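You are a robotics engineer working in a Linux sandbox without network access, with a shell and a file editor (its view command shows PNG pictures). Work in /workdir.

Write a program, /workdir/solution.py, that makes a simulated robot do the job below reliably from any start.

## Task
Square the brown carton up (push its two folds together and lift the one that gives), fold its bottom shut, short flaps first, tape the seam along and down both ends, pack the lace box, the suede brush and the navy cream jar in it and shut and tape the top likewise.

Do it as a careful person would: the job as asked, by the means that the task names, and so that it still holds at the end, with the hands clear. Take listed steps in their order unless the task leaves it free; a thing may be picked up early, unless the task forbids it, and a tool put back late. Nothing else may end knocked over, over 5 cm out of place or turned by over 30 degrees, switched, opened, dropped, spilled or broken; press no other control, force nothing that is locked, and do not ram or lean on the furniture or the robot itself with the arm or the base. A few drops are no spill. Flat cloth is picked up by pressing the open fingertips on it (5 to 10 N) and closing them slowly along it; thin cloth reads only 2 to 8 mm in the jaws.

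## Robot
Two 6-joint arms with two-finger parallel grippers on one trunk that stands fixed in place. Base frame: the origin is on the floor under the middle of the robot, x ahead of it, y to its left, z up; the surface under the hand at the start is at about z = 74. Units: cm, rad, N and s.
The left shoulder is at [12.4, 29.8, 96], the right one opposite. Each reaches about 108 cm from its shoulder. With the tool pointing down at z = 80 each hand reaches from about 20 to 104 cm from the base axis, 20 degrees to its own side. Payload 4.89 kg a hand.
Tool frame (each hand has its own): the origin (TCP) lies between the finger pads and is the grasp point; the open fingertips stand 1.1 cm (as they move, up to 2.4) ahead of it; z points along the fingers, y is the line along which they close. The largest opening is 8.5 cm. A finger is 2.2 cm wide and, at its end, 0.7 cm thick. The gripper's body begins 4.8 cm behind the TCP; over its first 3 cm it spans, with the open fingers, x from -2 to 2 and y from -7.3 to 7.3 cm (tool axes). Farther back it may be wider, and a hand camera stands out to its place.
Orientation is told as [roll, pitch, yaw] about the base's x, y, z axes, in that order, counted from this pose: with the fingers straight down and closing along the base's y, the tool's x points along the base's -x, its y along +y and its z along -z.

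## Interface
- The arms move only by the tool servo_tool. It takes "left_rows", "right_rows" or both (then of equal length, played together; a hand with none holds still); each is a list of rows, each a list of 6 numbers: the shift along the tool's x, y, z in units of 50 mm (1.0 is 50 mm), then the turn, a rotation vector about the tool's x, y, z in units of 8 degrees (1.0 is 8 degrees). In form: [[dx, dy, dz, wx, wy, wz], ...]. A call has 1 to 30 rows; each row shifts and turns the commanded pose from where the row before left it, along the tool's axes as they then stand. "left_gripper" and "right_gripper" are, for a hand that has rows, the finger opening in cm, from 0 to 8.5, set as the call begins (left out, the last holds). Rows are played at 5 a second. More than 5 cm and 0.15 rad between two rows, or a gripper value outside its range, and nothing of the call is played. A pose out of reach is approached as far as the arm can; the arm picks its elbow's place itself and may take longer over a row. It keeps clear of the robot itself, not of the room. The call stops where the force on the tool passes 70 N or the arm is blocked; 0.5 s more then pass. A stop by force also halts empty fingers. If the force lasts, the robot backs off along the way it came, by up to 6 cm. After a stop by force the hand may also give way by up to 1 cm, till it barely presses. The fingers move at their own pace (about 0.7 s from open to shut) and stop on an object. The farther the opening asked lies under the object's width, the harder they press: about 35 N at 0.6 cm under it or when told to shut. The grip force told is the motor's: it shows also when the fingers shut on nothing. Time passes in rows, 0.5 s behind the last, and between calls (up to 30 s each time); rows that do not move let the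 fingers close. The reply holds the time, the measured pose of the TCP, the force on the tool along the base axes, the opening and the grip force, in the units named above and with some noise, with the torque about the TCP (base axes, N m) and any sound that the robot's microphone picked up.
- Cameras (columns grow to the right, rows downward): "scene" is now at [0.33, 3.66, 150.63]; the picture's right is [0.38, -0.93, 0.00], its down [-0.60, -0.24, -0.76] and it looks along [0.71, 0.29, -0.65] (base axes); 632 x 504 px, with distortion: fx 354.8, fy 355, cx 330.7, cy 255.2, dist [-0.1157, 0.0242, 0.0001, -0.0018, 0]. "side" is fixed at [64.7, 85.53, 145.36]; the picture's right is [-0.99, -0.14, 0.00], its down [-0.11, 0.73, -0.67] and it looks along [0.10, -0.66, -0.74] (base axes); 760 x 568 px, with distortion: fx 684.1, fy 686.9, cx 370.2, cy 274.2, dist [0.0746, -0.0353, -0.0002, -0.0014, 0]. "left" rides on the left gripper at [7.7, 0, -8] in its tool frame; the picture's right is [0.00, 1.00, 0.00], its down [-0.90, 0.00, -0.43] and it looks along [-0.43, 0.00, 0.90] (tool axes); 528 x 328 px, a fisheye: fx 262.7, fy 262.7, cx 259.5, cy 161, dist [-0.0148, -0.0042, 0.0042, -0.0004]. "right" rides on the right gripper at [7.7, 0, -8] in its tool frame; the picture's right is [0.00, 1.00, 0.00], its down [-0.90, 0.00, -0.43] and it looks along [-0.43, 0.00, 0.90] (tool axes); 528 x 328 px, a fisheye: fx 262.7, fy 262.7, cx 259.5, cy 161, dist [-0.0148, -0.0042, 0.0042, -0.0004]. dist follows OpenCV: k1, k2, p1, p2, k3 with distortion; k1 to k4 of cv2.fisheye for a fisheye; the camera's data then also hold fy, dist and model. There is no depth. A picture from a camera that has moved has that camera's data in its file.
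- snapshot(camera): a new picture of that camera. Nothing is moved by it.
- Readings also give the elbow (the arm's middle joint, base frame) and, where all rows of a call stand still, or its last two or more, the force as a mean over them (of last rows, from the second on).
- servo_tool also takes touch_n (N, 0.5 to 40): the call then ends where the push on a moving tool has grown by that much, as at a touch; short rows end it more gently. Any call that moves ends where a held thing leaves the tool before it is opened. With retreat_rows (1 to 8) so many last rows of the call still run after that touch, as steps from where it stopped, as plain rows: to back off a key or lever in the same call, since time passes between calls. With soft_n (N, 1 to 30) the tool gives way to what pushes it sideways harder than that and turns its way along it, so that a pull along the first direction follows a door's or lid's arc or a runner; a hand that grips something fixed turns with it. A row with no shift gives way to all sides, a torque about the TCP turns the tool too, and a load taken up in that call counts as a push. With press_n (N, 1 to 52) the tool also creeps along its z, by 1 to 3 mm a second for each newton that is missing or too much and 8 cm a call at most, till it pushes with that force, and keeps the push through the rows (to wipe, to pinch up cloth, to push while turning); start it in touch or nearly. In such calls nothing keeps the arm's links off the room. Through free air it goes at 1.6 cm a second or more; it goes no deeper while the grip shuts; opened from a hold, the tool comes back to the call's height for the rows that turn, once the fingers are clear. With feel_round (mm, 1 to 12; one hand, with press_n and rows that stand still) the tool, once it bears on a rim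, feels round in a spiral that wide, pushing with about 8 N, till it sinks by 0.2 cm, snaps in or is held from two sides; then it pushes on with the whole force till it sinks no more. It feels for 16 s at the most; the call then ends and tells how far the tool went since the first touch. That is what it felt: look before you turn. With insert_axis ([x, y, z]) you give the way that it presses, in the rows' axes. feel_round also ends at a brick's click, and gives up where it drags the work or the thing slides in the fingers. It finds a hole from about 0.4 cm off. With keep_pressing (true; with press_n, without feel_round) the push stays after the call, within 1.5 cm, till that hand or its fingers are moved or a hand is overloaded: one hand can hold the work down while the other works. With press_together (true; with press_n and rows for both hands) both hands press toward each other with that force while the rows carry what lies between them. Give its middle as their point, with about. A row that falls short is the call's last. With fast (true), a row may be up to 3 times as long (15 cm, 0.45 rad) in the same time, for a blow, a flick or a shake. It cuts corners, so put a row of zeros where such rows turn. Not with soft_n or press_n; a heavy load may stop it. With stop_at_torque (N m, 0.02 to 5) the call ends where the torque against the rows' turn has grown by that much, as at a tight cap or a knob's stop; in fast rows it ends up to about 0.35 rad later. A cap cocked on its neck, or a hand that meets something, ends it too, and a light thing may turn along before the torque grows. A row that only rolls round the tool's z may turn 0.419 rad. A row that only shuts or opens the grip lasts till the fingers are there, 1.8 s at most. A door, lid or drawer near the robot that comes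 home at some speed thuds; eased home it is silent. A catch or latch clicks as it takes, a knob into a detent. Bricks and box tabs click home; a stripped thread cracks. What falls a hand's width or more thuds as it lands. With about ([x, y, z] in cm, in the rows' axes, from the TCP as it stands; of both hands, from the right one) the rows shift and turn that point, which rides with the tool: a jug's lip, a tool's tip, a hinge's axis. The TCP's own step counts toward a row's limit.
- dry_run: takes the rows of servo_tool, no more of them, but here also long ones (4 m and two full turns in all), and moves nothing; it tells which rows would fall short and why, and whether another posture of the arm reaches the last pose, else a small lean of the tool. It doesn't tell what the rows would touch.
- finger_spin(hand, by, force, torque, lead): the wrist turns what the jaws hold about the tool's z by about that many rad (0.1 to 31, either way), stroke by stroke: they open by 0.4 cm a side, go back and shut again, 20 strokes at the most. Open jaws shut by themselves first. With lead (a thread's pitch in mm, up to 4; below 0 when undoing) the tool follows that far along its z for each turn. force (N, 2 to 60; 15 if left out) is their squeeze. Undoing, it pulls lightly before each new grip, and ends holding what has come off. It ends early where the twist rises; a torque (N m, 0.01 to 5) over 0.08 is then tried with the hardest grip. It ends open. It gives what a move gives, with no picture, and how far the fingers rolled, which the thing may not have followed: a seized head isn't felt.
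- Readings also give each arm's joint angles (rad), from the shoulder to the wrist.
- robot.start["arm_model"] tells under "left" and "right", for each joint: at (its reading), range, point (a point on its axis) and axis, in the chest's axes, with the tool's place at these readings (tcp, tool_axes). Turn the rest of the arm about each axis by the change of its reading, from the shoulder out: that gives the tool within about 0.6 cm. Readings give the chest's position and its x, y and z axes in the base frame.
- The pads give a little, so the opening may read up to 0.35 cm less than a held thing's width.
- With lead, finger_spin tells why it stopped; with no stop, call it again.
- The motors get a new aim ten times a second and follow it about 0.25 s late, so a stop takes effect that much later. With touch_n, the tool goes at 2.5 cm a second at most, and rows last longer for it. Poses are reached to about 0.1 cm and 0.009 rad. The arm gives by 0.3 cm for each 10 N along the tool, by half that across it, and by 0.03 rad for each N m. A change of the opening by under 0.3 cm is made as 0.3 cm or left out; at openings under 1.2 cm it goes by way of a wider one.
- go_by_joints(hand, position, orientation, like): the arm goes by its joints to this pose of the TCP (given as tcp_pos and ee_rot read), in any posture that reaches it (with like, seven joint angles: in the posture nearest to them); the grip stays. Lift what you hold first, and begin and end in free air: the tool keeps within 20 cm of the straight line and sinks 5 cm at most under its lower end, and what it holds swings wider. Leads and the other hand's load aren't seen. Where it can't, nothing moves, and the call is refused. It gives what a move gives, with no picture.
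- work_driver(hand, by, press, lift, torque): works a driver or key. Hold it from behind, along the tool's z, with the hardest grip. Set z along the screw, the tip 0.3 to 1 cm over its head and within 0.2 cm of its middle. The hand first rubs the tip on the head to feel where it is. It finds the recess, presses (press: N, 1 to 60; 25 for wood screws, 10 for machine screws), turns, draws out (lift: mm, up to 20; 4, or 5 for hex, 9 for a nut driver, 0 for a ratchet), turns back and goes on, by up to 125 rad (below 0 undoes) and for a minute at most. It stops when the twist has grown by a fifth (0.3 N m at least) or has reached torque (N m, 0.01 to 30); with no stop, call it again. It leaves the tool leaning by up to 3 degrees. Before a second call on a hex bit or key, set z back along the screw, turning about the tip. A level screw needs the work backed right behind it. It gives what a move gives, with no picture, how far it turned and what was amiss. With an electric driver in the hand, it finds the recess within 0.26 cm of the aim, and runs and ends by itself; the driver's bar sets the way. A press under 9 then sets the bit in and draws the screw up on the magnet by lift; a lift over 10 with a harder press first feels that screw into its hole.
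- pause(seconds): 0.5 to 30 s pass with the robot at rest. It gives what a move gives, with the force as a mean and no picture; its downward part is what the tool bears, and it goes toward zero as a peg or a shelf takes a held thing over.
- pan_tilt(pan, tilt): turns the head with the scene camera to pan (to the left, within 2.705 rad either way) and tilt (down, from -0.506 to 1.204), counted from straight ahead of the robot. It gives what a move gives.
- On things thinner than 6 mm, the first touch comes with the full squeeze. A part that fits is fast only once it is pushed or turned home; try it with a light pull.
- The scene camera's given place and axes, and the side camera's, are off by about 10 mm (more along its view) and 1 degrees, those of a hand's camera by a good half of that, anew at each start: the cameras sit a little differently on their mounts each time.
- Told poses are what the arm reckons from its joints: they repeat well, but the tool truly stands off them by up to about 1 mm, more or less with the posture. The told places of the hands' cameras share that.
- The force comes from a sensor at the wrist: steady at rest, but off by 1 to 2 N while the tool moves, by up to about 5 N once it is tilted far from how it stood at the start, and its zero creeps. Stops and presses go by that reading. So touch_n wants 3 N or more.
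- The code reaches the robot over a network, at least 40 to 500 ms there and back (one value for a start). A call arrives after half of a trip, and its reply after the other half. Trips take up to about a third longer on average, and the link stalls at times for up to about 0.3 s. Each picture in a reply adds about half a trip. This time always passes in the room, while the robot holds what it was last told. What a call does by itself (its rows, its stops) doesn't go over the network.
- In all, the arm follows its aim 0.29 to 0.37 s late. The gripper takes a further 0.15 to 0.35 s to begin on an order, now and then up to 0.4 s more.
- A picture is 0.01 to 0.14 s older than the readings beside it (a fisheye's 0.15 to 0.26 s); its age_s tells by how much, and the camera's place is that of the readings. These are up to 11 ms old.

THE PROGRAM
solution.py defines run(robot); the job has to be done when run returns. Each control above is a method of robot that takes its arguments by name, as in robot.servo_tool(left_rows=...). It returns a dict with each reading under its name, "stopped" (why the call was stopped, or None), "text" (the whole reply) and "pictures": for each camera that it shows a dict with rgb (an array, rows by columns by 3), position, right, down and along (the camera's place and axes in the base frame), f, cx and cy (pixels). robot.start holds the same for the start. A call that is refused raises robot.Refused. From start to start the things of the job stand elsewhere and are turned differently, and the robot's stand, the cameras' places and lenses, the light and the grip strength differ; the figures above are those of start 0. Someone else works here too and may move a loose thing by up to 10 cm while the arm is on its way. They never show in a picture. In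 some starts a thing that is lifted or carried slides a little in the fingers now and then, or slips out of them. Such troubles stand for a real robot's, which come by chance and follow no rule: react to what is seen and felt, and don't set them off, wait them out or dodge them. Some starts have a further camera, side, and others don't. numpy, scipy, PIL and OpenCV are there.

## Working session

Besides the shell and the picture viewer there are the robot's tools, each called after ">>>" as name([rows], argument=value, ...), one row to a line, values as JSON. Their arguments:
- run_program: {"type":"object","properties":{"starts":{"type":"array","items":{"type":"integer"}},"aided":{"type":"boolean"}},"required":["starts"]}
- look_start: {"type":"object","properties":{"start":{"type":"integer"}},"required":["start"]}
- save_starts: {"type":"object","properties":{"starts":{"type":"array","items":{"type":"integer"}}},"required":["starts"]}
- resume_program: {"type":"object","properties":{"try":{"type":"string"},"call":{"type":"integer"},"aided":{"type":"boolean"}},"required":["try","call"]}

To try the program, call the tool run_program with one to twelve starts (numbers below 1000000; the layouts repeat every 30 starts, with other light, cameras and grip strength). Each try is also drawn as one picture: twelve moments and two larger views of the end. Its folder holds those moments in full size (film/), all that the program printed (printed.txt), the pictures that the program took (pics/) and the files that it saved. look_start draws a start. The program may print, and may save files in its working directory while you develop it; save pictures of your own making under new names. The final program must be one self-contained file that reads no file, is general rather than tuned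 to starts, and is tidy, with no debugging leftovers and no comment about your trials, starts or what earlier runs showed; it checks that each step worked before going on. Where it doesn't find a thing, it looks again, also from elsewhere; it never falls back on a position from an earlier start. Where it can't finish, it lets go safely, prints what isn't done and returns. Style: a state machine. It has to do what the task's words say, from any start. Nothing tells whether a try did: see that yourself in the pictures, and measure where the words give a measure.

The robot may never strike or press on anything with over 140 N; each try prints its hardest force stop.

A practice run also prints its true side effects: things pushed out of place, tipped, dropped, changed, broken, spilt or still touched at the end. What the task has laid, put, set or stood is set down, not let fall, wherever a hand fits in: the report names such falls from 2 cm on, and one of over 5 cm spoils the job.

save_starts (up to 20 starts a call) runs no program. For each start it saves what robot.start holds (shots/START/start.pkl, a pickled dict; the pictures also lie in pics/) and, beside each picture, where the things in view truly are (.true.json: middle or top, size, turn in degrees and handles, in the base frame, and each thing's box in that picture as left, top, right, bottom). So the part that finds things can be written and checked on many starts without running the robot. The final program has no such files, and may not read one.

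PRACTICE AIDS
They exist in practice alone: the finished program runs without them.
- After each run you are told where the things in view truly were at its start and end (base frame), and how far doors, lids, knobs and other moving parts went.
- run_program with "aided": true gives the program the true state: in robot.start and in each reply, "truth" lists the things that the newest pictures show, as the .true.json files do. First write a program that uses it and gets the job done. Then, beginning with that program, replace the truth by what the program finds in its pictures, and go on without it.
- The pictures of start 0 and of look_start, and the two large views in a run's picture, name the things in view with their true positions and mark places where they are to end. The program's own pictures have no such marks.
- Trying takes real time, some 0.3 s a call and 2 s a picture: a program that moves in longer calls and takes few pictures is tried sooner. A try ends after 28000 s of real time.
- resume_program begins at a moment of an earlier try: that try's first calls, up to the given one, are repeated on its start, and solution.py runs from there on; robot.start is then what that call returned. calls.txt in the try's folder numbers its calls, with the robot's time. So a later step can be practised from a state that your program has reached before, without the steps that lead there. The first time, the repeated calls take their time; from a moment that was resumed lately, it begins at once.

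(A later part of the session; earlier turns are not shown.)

```bash
cd /workdir && ls && cat clean.sh && cat b.sh && wc -l src/*.py && diff -rq src old/src_072
```

```text
b.sh
cam.py
clean.sh
dv.py
ed.py
kin.py
last.py
lg.sh
lib0.py
log.txt
mock.py
mode.sh
mont.py
off.py
old
pics
runs
shots
solution.py
src
start0
tmp
tr.sh
truth.py
v.py
cd /workdir; cat src/a_geometry.py src/b_robot.py src/c_vision.py src/d_things.py src/e_job.py > solution.py; python3 -m pyflakes solution.py 2>/dev/null; python3 -c "import ast;ast.parse(open('solution.py').read())"; wc solution.py
# usage: sh b.sh [stop] [try call [state]]
cd /workdir; cat src/a_geometry.py src/b_robot.py src/c_vision.py src/d_things.py src/e_job.py src/dev.py > solution.py
python3 - "$@" <<'PY'
import sys,json
a=sys.argv[1:]+[None]*4
json.dump({'stop':a[0],'try':a[1],'call':int(a[2] or 0),'state':a[3]},open('/workdir/tmp/cfg.json','w'))
PY
python3 -m pyflakes solution.py 2>/dev/null | head; python3 -c "import ast;ast.parse(open('solution.py').read())"
   167 src/a_geometry.py
   212 src/b_robot.py
   265 src/c_vision.py
   178 src/d_things.py
    84 src/dev.py
  1095 src/e_job.py
  2001 total
```

```bash
cd /workdir && cat src/d_things.py
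```

```text
# ---------------------------------------------------------------- the things of the job

# The carton's extent in x, y and z in each stance, and the x and z of the middle of its walls.
STANCES = {'flat': (27.2, 40.9, 1.4, 0.0, 0.7),
           'squared': (27.2, 24.6, 17.6, 0.0, 8.8),
           'bottom open': (17.6, 24.6, 27.2, 0.0, 13.6),
           'bottom half shut': (17.6, 24.6, 27.2, 0.0, 13.6),
           'bottom shut': (17.6, 24.6, 18.9, 0.0, 13.6),
           'on its side': (18.9, 24.6, 17.6, 4.15, 8.8),
           'top open': (17.6, 24.6, 18.9, 0.0, 5.3),
           'top half shut': (17.6, 24.6, 18.9, 0.0, 5.3),
           'top shut': (17.6, 24.6, 10.6, 0.0, 5.3)}
HALF_WALL, FLAP = 5.1, 8.5


def carton_shape(stance):
    length, width, height = STANCES[stance][:3]
    outline = oblong('brown', length, width, 0.0, height)
    if stance == 'flat':
        y = outline.points[:, 1]
        low, high = np.interp(y, [-20.5, -3.5], [0.6, 0]), np.interp(y, [3.5, 20.5], [1.4, 0.8])
        return [outline._replace(low=low, high=high)]
    if 'half shut' in stance:  # only the long flaps stand up
        return [outline._replace(high=height - FLAP * np.abs(outline.normals[:, 1]), tolerance=0.8)]
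    return [outline._replace(tolerance=0.5 if 'shut' in stance else 1.0)]


def walls(carton):
    return [Block(*carton.at(x, y)[:2], carton.yaw, length, width, carton.height) for side in (1, -1)
            for x, y, length, width in ((8.7 * side, 0, 0.4, 24.6), (0, 12.2 * side, 17.6, 0.4))]


def lying_jar(contrast):
    outline = oblong(contrast, 4.8, 4.2, 0.0, 4.8)
    curved = np.abs(outline.normals[:, 0]) > 0
    return outline._replace(low=np.where(curved, 2.4, 0.5), high=np.where(curved, 2.4, 4.3))


# `lies` are the ways in which an item may lie and be seen; the first is the usual one on the table.
# `slot` is its place in the carton: clear of the short flaps' swing, with room for the hand over it.
# There the hand is turned by `spin` and tilted by `tilt` about the line along which it closes.
Item = namedtuple('Item', 'lies slot spin tilt')
Lie = namedtuple('Lie', 'size shape yaws least_support', defaults=[range(0, 180, 12), 0.55])
BOX = [Lie((8.5, width, height), [oblong('green', 8.5, width, 0.0, height)], least_support=least)
       for width, height, least in ((4.2, 2.6, 0.55), (2.6, 4.2, 0.7))]
BRUSH = [Lie((10.0, 3.6, 4.0), [oblong(tint, 10.1, 3.7, low, 3.8)], least_support=least)
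         for tint, low, least in (('brown', 1.5, 0.55), ('browner', 0.5, 0.65), ('lighter', 2.0, 0.52))]
JAR = [Lie((4.8, 4.8, 4.2), [disc('navy', 2.05, 4.2, 4.2)], [0]),
       *(Lie((4.8, 4.5, 4.8), [lying_jar(contrast)], least_support=0.72) for contrast in ('bluer', 'purpler')),
       *(Lie((4.8, 4.8, 4.2), [disc(contrast, 2.4, 0.3, 4.2)], [0], 0.72) for contrast in ('bluer', 'purpler'))]
ITEMS = {'lace box': Item(BOX, (2.3, 3.65), 0, 0), 'suede brush': Item(BRUSH, (2.3, -2.6), 0, 0),
         'navy cream jar': Item(JAR, (-5.15, 1.6), 162, -22)}


def earlier_items(name):
    return list(ITEMS)[:list(ITEMS).index(name)]


def fallen_gun(size, *shape):
    return Lie(size, [part._replace(tolerance=0.6, in_sight=0.9) for part in shape], range(0, 360, 8), 0.64)


# The tape gun as it lies, in its own axes: x from handle to nose, z up from the table.
GUN = 'tape gun'
GUN_SHAPE = [oblong('red', 12.4, 2.2, 1.3, 4.5, (-9.15, -1.8)), disc('red', 3.6, 5.3, 5.3, (3.8, 1.0))]
GUN_LIE = Lie((30.7, 12.5, 5.8), GUN_SHAPE, range(-60, 61, 6))
# After a fall it may rest on other things, and lie right side up, lie overturned or stand on its edge.
UPRIGHT = fallen_gun(GUN_LIE.size, *GUN_SHAPE, disc('orange', 5.25, 0.5, 5.3, (3.8, 1.0), range(0, 360, 24)))
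OVERTURNED = fallen_gun(GUN_LIE.size, oblong('red', 10.3, 2.2, 1.3, 4.5, (-10.2, 1.8)),
                        disc('orange', 5.25, 0.5, 5.3, (3.8, -1.0), range(-160, -19, 10)))
ON_EDGE = fallen_gun((30.0, 5.8, 11.0), oblong('red', 11.5, 3.2, 3.0, 5.0, (-8.7, 0)),
                     oblong('orange', 10.5, 4.8, 4.0, 8.0, (3.5, 0)))
GUN_GRIP, GUN_ROLLER, GUN_NOSE = vec(-8.5, -1.8, 2.9), vec(14.15, -5.05, 2.9), 15.3
GUN_TOOL = rot(EY, -45) @ DOWN @ rot(EZ, 180)
GUN_BALLS = np.array([(x, -1.8, 2.9, 2.0) for x in (-13.5, -10, -6.5, -3)]
                     + [(14, -4.5, 2.9, 2.8), (11, -2.5, 2.9, 2.8)]
                     + [(3.8 + 3 * cos(a), 1 + 3 * sin(a), 2.9, 2.8) for a in range(0, 360, 60)])
GUN_MARKS = np.array([(x, y, 4.4) for x in np.arange(-4.8, -1.8, 0.06) for y in np.arange(-2.2, -1.35, 0.1)]
                     + [(3.8 + r * cos(a), 1 + r * sin(a), 5.3)
                        for r in np.arange(2.4, 4.7, 0.15) for a in range(60, 301, 4)])


def in_hand(points):
    """Points of the gun in the axes of the tool that holds it."""
    return (points[:, :3] - GUN_GRIP) @ GUN_TOOL


def gun_blocks(gun):
    return [Block(*gun.at(-9.35, -1.8)[:2], gun.yaw, 12.0, 2.2, 4.6),
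            Block(*gun.at(6, 0)[:2], gun.yaw, 18.7, 12.5, 5.8)]


CLOTH = 2  # the cloth's place among the surroundings


def surroundings(edge, mat):
    """Blocks to keep out of, laid out from the table's front edge and the mat's left edge."""
    card, shoe_stand = region(edge + 43, 160, -90, mat + 56, 32), region(edge + 39, 160, -90, mat - 3, 22)
    cloth, kit = region(edge + 12, edge + 35, -90, mat - 4.5, 4.5), region(edge, 160, -90, mat - 36, 14)
    wall, door_handle = region(-50, 160, mat + 95, 150, 150), region(edge - 12, edge + 3, mat + 89, 150, 33)
    return [card, shoe_stand, cloth, kit, wall, door_handle]


def work_place(edge, mat):
    """Where the carton stands to be worked on: at the table's edge, in reach of both arms and off the wall."""
    x = edge + 10.5
    return vec(x, min(mat + 34, 32, math.sqrt(97.5 ** 2 - (x - SHOULDER[0]) ** 2) - SHOULDER[1]))


# ---------------------------------------------------------------- poses of the hands

def fingertip(point, axes):
    """Shut fingers whose lowest edge is at the point."""
    return point - axes @ vec(-1.1 * np.clip(8 * axes[2, 0], -1, 1), 0, ahead(0)), axes


def two_fingers(hand, point, tilt, opening=6, turn=np.eye(3)):
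    """Open fingers side by side, camera outward, that touch an end of the carton at the point."""
    axes = turn @ rot(EX, -SIDE[hand] * tilt) @ rot(EZ, -SIDE[hand] * 90) @ DOWN
    return point - axes @ vec(-1.1, 0, ahead(opening)), axes


def at_ends(middle, yaw, angle, gap, offset=(-0.5, 1.0)):
    """Both hands at a gap from the carton's ends, off their middle by the offset, tipped with it by the angle."""
    turn = rot(EZ, yaw) @ rot(EY, angle)
    points = {hand: middle + turn @ vec(offset[0], side * (12.3 + gap), offset[1]) for hand, side in SIDE.items()}
    return {hand: two_fingers(hand, point, 32, 6, turn @ rot(EY, -70)) for hand, point in points.items()}


def one_jaw(point, roll):
    """The right hand, wide open and rolled, with the tip of its lower finger at the point."""
    axes = rot(EX, roll) @ DOWN
    return point - axes @ vec(0, -4.25, ahead(8.5)), axes


def on_corner(hinge, angle, roll, pitch, squeeze=0.4):
    """The right hand, wide open, with a finger on each of the two walls that meet at the rising fold."""
    wall, normal = vec(0, -cos(angle), sin(angle)), vec(0, -sin(angle), -cos(angle))
    axes = rot(EX, roll) @ rot(EY, -pitch) @ DOWN
    lower, upper = (axes @ vec(1.1, y, ahead(8.5)) for y in (-4.25, 4.25))
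    fold = hinge + 17 * wall
    levels = normal @ (fold - lower) + 0.35, fold[2] + 0.35 - upper[2], fold[0] - lower[0]
    return np.linalg.solve([normal, EZ, EX], levels) - squeeze * wall, axes


def on_flap(hinge, inward, angle, radius, axes):
    """Shut fingers on the outer face of a flap that is folded in by the angle."""
    along, normal = EZ * cos(angle) + inward * sin(angle), EZ * sin(angle) - inward * cos(angle)
    off = 0.2 + 1.1 * abs(normal @ axes[:, 0]) + 0.7 * abs(normal @ axes[:, 1])
    return hinge + radius * along + off * normal - ahead(0) * axes[:, 2], axes


def pointing(azimuth, dip):
    """Tool axes that point toward the azimuth and down by the dip, with the camera on top."""
    return rot(EZ, azimuth) @ rot(EY, dip - 90) @ rot(EZ, 180) @ DOWN


def on_item(block, spin, tilt, base):
    """The pose that holds an item which lies on something as thick as the base."""
    axes = rot(EZ, block.yaw + spin) @ rot(EY, tilt) @ DOWN
    low = ahead(block.width) * cos(tilt) + 1.1 * abs(sin(tilt))
    return block.at(z=base + np.clip(1.3, block.height - 3.5, block.height - 2.1) + low), axes


def on_handle(gun, side, spin, tilt=45, along=-8.5, angle=0):
    """The pose that holds the gun's handle, raised by the angle about the nose; side is -1 if it is overturned.

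    The gun pivots between the fingers till its handle bears on the palm: at the usual tilt and place, at once.
    """
    grip = rot(EY, angle) @ vec(along - GUN_NOSE, 0, 2.9) + (GUN_NOSE, -1.8 * side, 0)
    return gun.at(*grip), rot(EZ, gun.yaw) @ rot(EY, -tilt) @ rot(EZ, spin) @ DOWN


def by_the_end(gun, side, spin, tilt, angle=0):
    """The pose in which the gun can swing freely: it pivots about the fingertips, so they go on the handle's axis."""
    return backed(on_handle(gun, side, spin, tilt, -11.5, angle), 1.6)
```

```bash
cd /workdir && cat src/c_vision.py
```

```text
# ---------------------------------------------------------------- vision

# Each tint is log(R/G) and log(B/G) under white light, and how far off that direction a colour may lie.
TINTS = {'brown': (0.19, -0.27, 0.13), 'green': (-0.36, -0.2, 0.17), 'navy': (-0.15, 0.34, 0.2),
         'blue': (-0.22, 0.32, 0.2), 'red': (0.8, -0.06, 0.25), 'orange': (0.42, -0.52, 0.25)}
# Ways in which a small thing stands out from what it lies on, as weights of log(R/G), log(B/G) and log(G).
CONTRASTS = {'browner': (2.2, -2.2, 0), 'bluer': (0, 3, 0), 'purpler': (10, 7, 0), 'lighter': (0, 0, 1.8)}


def round_kernel(size):
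    return cv2.getStructuringElement(cv2.MORPH_ELLIPSE, (size, size))


class View:
    """A picture of a hand's camera, as maps of how much each pixel is of a tint."""

    def __init__(self, picture, hand, tool, opening):
        self.hand, self.tool = hand, tool
        self.told = np.array(picture['position'], float)
        u, _, vt = np.linalg.svd(np.column_stack([picture['right'], picture['down'], picture['along']]))
        self.position, self.axes = self.told, u @ vt
        self.told_axes = self.axes
        self.focal, self.middle = vec(picture['f'], picture['fy']), vec(picture['cx'], picture['cy'])
        self.lens = np.array(picture['dist'][:4], float)
        rgb = cv2.GaussianBlur(np.asarray(picture['rgb'], np.float32), (0, 0), 0.7)
        self.seen = self.free_of_fingers(rgb.shape[:2], opening)
        red, green, blue = np.log(rgb + 4).transpose(2, 0, 1)
        colour = np.dstack([red - green, blue - green])
        plain = (self.seen > 0) & (rgb.min(-1) > 40) & (rgb.max(-1) < 250)
        grey = np.median(colour[(self.seen == 0) & (rgb.min(-1) > 5)], axis=0)  # first that of the grey fingers
        for tolerance in (0.15, 0.1, 0.08):
            near = plain & (np.linalg.norm(colour - grey, axis=-1) < tolerance)
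            grey = np.median(colour[near], axis=0) if near.sum() > 500 else grey
        colour = (colour - grey) * (rgb.min(-1) < 245)[..., None]
        # Where red is overexposed, it is taken to be as strong as the lack of blue makes it in card, wood and tape.
        colour[..., 0] = np.maximum(colour[..., 0], np.where(rgb[..., 0] > 245, -0.75 * colour[..., 1], -np.inf))
        self.colour, self.light = colour.astype(np.float32), green
        self.maps = {}

    def free_of_fingers(self, shape, opening):
        rows, columns = np.indices(shape)
        seen = (np.hypot(columns - self.middle[0], rows - self.middle[1]) < 255).astype(np.uint8)
        balls = hand_balls(opening)
        for side in (1, -1):
            finger = balls[(balls[:, 1] * side > 0) & (balls[:, 2] > -7.5)]
            rim = np.vstack([finger[:, :3] + (finger[:, 3:] + 0.45) * d for d in (EX, -EX, EY, -EY, EZ)])
            pixels = self.project(self.tool[0] + rim @ self.tool[1].T)
            cv2.fillConvexPoly(seen, cv2.convexHull(pixels[pixels[:, 0] > -900].astype(np.int32)), 0)
        return seen.astype(np.float32)

    def mounted(self, mount):
        """Corrects the told place of the camera by a shift and a turn in its own axes."""
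        self.position = self.told + self.told_axes @ mount[:3]
        self.axes = self.told_axes @ cv2.Rodrigues(np.radians(mount[3:]))[0]
        return self

    def project(self, points):
        local = (points - self.position) @ self.axes
        radius = np.hypot(local[..., 0], local[..., 1]) + 1e-9
        angle = np.arctan2(radius, local[..., 2])
        bent = angle * np.polyval(np.r_[self.lens[::-1], 1], angle * angle)
        pixels = local[..., :2] * (bent / radius)[..., None] * self.focal + self.middle
        return np.where(angle[..., None] < 1.5, pixels, -1000).astype(np.float32)

    def tinted(self, tint):
        *colour, spread = TINTS[tint]
        strength = self.colour @ (colour / np.dot(colour, colour))
        off = np.linalg.norm(self.colour - strength[..., None] * colour, axis=-1)
        like = np.clip(strength, 0, 1) * np.exp(-(off / spread / np.maximum(strength, 1)) ** 4)
        if tint == 'navy':  # the area within the light ring that is printed on the jar's blue lid
            lines = np.clip((cv2.morphologyEx(self.light, cv2.MORPH_TOPHAT, round_kernel(11)) - 0.06) / 0.14, 0, 1)
            lines *= np.minimum(1.4 * cv2.morphologyEx(like, cv2.MORPH_CLOSE, round_kernel(11)), 1) ** 2
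            return cv2.morphologyEx(lines, cv2.MORPH_CLOSE, round_kernel(23))
        if tint == 'orange':  # stronger than brown card
            return like * np.clip((strength - 0.7) / 0.25, 0, 1)
        return like

    def standing_out(self, contrast):
        size = int(6 * self.focal[0] / (self.position[2] - TABLE - 3)) | 1
        level = cv2.GaussianBlur(np.dstack([self.colour, self.light]) @ np.float32(CONTRASTS[contrast]), (0, 0), 1.2)
        level = cv2.morphologyEx(level, cv2.MORPH_CLOSE, round_kernel(size // 8 | 1))
        return np.minimum(cv2.morphologyEx(level, cv2.MORPH_TOPHAT, np.ones((size, size), np.uint8)), 1.6)

    def likeness(self, tint):
        if tint not in self.maps:
            self.maps[tint] = (self.tinted if tint in TINTS else self.standing_out)(tint).astype(np.float32)
        return self.maps[tint]

    def sample(self, image, points):
        """An image's values at points of the room, and whether each is in sight."""
        pixels = self.project(points).reshape(-1, 2)
        values = map_coordinates(image, pixels.T[::-1], order=1)
        seen = map_coordinates(self.seen, pixels.T[::-1], order=0) > 0
        return values.reshape(points.shape[:-1]), seen.reshape(points.shape[:-1])


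# Points round an upright prism of one tint, with their outward normals; it reaches from `low` to `high`.
# An edge within `tolerance` supports a fit; at least the share `in_sight` of the points is expected to show.
Outline = namedtuple('Outline', 'tint points normals low high tolerance in_sight', defaults=[0.35, 0.0])
Fit = namedtuple('Fit', 'x y yaw support')


def oblong(tint, length, width, low, high, centre=(0, 0)):
    points, normals = [], []
    for normal, half, span in (((1, 0), length / 2, width), ((0, 1), width / 2, length)):
        offsets = np.linspace(-0.5, 0.5, int(np.clip(span / 1.2, 4, 16))) * (span - min(0.4 * span, 1.6))
        for sign, offset in itertools.product((1, -1), offsets):
            normals.append(sign * vec(*normal))
            points.append(centre + normals[-1] * half + offset * vec(*normal[::-1]))
    return Outline(tint, np.array(points), np.array(normals), low, high)


def disc(tint, radius, low, high, centre=(0, 0), angles=range(0, 360, 18)):
    normals = np.array([(cos(angle), sin(angle)) for angle in angles])
    return Outline(tint, centre + radius * normals, normals, low, high)


def silhouette(outline, places, view):
    """The points and normals of an outline as the view sees it, for each of the places (x, y, yaw)."""
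    c, s = np.cos(np.radians(places[:, 2:])), np.sin(np.radians(places[:, 2:]))

    def turned(v):
        return np.stack([c * v[:, 0] - s * v[:, 1], s * v[:, 0] + c * v[:, 1], 0 * c * v[:, 0]], axis=-1)

    points, normals = turned(outline.points) + (places * (1, 1, 0))[:, None], turned(outline.normals)
    facing = ((view.position - points) * normals).sum(-1) > 0
    points[..., 2] = TABLE + np.where(facing, outline.low, outline.high)
    return points, normals


def search(views, shape, area, yaws, step, taken):
    """The few places within an area at which the outlines of a shape best match the views."""
    first = shape[0]
    grid = np.array([area.at(x, y, np.mean(first.high)) for x in np.arange(-area.length / 2, area.length / 2, step)
                     for y in np.arange(-area.width / 2, area.width / 2, step)])
    votes = [view.sample(cv2.blur(view.likeness(first.tint), (9, 9)), grid) for view in views]
    likely = sum(like * seen for like, seen in votes) > 0.2 * sum(seen for _, seen in votes)
    for block in taken:
        likely &= block._replace(height=50).distance(grid) > 1
    places = np.array([(*(point - rot(EZ, yaw) @ np.r_[first.points.mean(0), 0])[:2], yaw)
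                       for yaw in yaws for point in grid[likely]]).reshape(-1, 3)
    score, count = np.zeros(len(places)), np.zeros(len(places))
    for view, outline in itertools.product(views, shape):
        points, normals = silhouette(outline, places, view)
        inner, seen = view.sample(view.likeness(outline.tint), points - 0.8 * step * normals)
        outer, also = view.sample(view.likeness(outline.tint), points + 0.8 * step * normals)
        score += ((inner - outer) * seen * also).sum(1)
        count += (0.3 + 0.7 * seen * also).sum(1)
    best = []
    for place in places[np.argsort(-score / count)[:300]]:
        if len(best) < 3 and all(np.hypot(*(place - other)[:2]) > 2.5 * step for other in best):
            best.append(place)
    return best


def edges(view, outline, place, window):
    """Looks across an outline for the tint's edge. Gives the rays to it and which points are seen and found."""
    (points,), (normals,) = silhouette(outline, place[None], view)
    offsets = np.arange(-window - 0.4, window + 0.41, 0.05)
    profile, seen = view.sample(view.likeness(outline.tint), points[:, None] + offsets[:, None] * normals[:, None])
    kernel = np.r_[np.linspace(0.5, 1.5, 8), 0, np.linspace(-1.5, -0.5, 8)] / 8
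    drop = np.lib.stride_tricks.sliding_window_view(profile, 17, axis=1) @ kernel
    peak = (drop * np.exp(-0.3 * (offsets[8:-8] / window) ** 2)).argmax(1)
    seen = seen.all(1)
    found = seen & (drop[np.arange(len(peak)), peak] > 0.3) & (peak > 0) & (peak < drop.shape[1] - 1)
    return (points + offsets[8 + peak, None] * normals - view.position) @ view.axes, seen, found


def refine(views, shape, place, windows=(0.9, 0.6, 0.5), mount=None):
    """Fits a shape to the edges near a place. Given a mount, it is fitted too, in place."""
    pairs = list(itertools.product(views, shape))
    for window in windows:
        measured = [edges(view, outline, place, window) for view, outline in pairs]

        def misses(values):
            parts = []
            for (view, outline), (rays, _, found) in zip(pairs, measured):
                if mount is not None:
                    view.mounted(values[3:])
                (points,), (normals,) = silhouette(outline, values[None, :3], view)
                rays = rays @ view.axes.T
                hits = view.position + rays * (points[:, 2:] - view.position[2]) / rays[:, 2:]
                parts.append(((hits - points) * normals).sum(1)[found])
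            return np.concatenate(parts)

        def cost(values):
            miss = misses(values)
            return np.r_[np.sign(miss) * 0.2 * np.sqrt(np.log1p((miss / 0.2) ** 2)),
                         (values[:3] - place) * (0.02, 0.02, 0.002), values[3:] * 0.4]

        values = least_squares(cost, place if mount is None else np.r_[place, mount]).x
        place = values[:3]
        if mount is not None:
            mount[:] = values[3:]
        good = np.abs(misses(values)) < shape[0].tolerance
    normals = np.vstack([outline.normals[found] for (_, outline), (_, _, found) in zip(pairs, measured)])[good]
    held = np.linalg.eigvalsh(normals.T @ normals)[0] >= 3
    expected = sum(max(seen.sum(), shape[0].in_sight * len(seen)) for _, seen, _ in measured)
    return Fit(*place, held * good.sum() / max(expected, 12))


def locate(views, shape, area, yaws, step=0.7, taken=(), plausible=None):
    """The best plausible fit of a shape within an area, but for the blocks that other things take up."""
    windows = (1.3 * step, max(0.7 * step, 0.6), 0.5)
    fits = [refine(views, shape, place, windows) for place in search(views, shape, area, yaws, step, taken)]
    return max(filter(plausible, fits), key=lambda fit: fit.support, default=Fit(area.x, area.y, 0.0, 0.0))


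def darker_than_ground(views, block):
    """Whether what the views show in a block's place is darker than what lies round it."""
    def light(spread):
        rim = oblong(None, block.length + spread, block.width + spread, 0, 0).points
        samples = [view.sample(view.light, np.array([block.at(x, y, block.height) for x, y in rim])) for view in views]
        return np.concatenate([values[seen] for values, seen in samples])

    return np.median(light(-2)) < np.median(light(3))


def slide(before, now, tint, points):
    """How a held thing has turned and shifted in the jaws between two views, from points on it in the tool's axes."""
    def motion(values):
        return vec(values[0], 0, values[1]), rot(EY, values[2])

    values = np.zeros(3)
    for blur in (12, 5, 1.5):
        first, second = (cv2.GaussianBlur(view.likeness(tint), (0, 0), blur) for view in (before, now))
        wanted, seen = before.sample(first, before.tool[0] + points @ before.tool[1].T)

        def misses(values):
            shift, turn = motion(values)
            like, also = now.sample(second, now.tool[0] + (points @ turn.T + shift) @ now.tool[1].T)
            return np.r_[((like - wanted) * also)[seen], values * (5, 5, 0.02)]

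        values = least_squares(lambda v: misses(v - 10), values + 10, diff_step=2e-3, x_scale=(1, 1, 5)).x - 10
    return motion(values)


def mat_corner(views):
    """The x of the blue mat's near side and the y of its left side."""
    xs, ys = np.arange(50, 105, 0.5), np.arange(-25, 25, 0.5)
    points = np.stack(np.broadcast_arrays(xs[:, None], ys, TABLE), axis=-1)
    samples = [view.sample(view.likeness('blue'), points) for view in views]
    blue = sum(like * seen for like, seen in samples) > 0.45 * (sum(seen for _, seen in samples) + 0.3)
    xs, ys = xs[blue.sum(1) > 24], ys[blue.sum(0) > 28]
    if not (xs.size and ys.size):
        raise Trouble('the mat on the table is not seen')
    return xs.min(), ys.max()


def table_edge(views, mat_side):
    """The x of the table's front edge: the line before the mat that is an edge of plain colours in all views."""
    xs, ys = mat_side + np.arange(-8, -1.2, 0.1), np.arange(-35, 48, 0.5)
    points = np.stack(np.broadcast_arrays(xs[:, None], ys, TABLE), axis=-1)
    votes = np.zeros(len(xs) - 6)
    for view in views:
        light, seen = view.sample(view.light, points)
        tinted, _ = view.sample(np.linalg.norm(view.colour, axis=-1), points)
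        plain = cv2.erode((seen & (tinted < 0.2)).astype(np.uint8), np.ones((13, 1)))[3:-3]
        step = cv2.blur((light[6:] - light[:-6]) * plain, (15, 1))
        votes += np.minimum(np.abs(step), 0.12).sum(1) / (plain.sum(1) + 20)
    if votes.max() < 1.25 * np.median(votes):
        raise Trouble('the edge of the table is not seen')
    return xs[3 + votes.argmax()]
```

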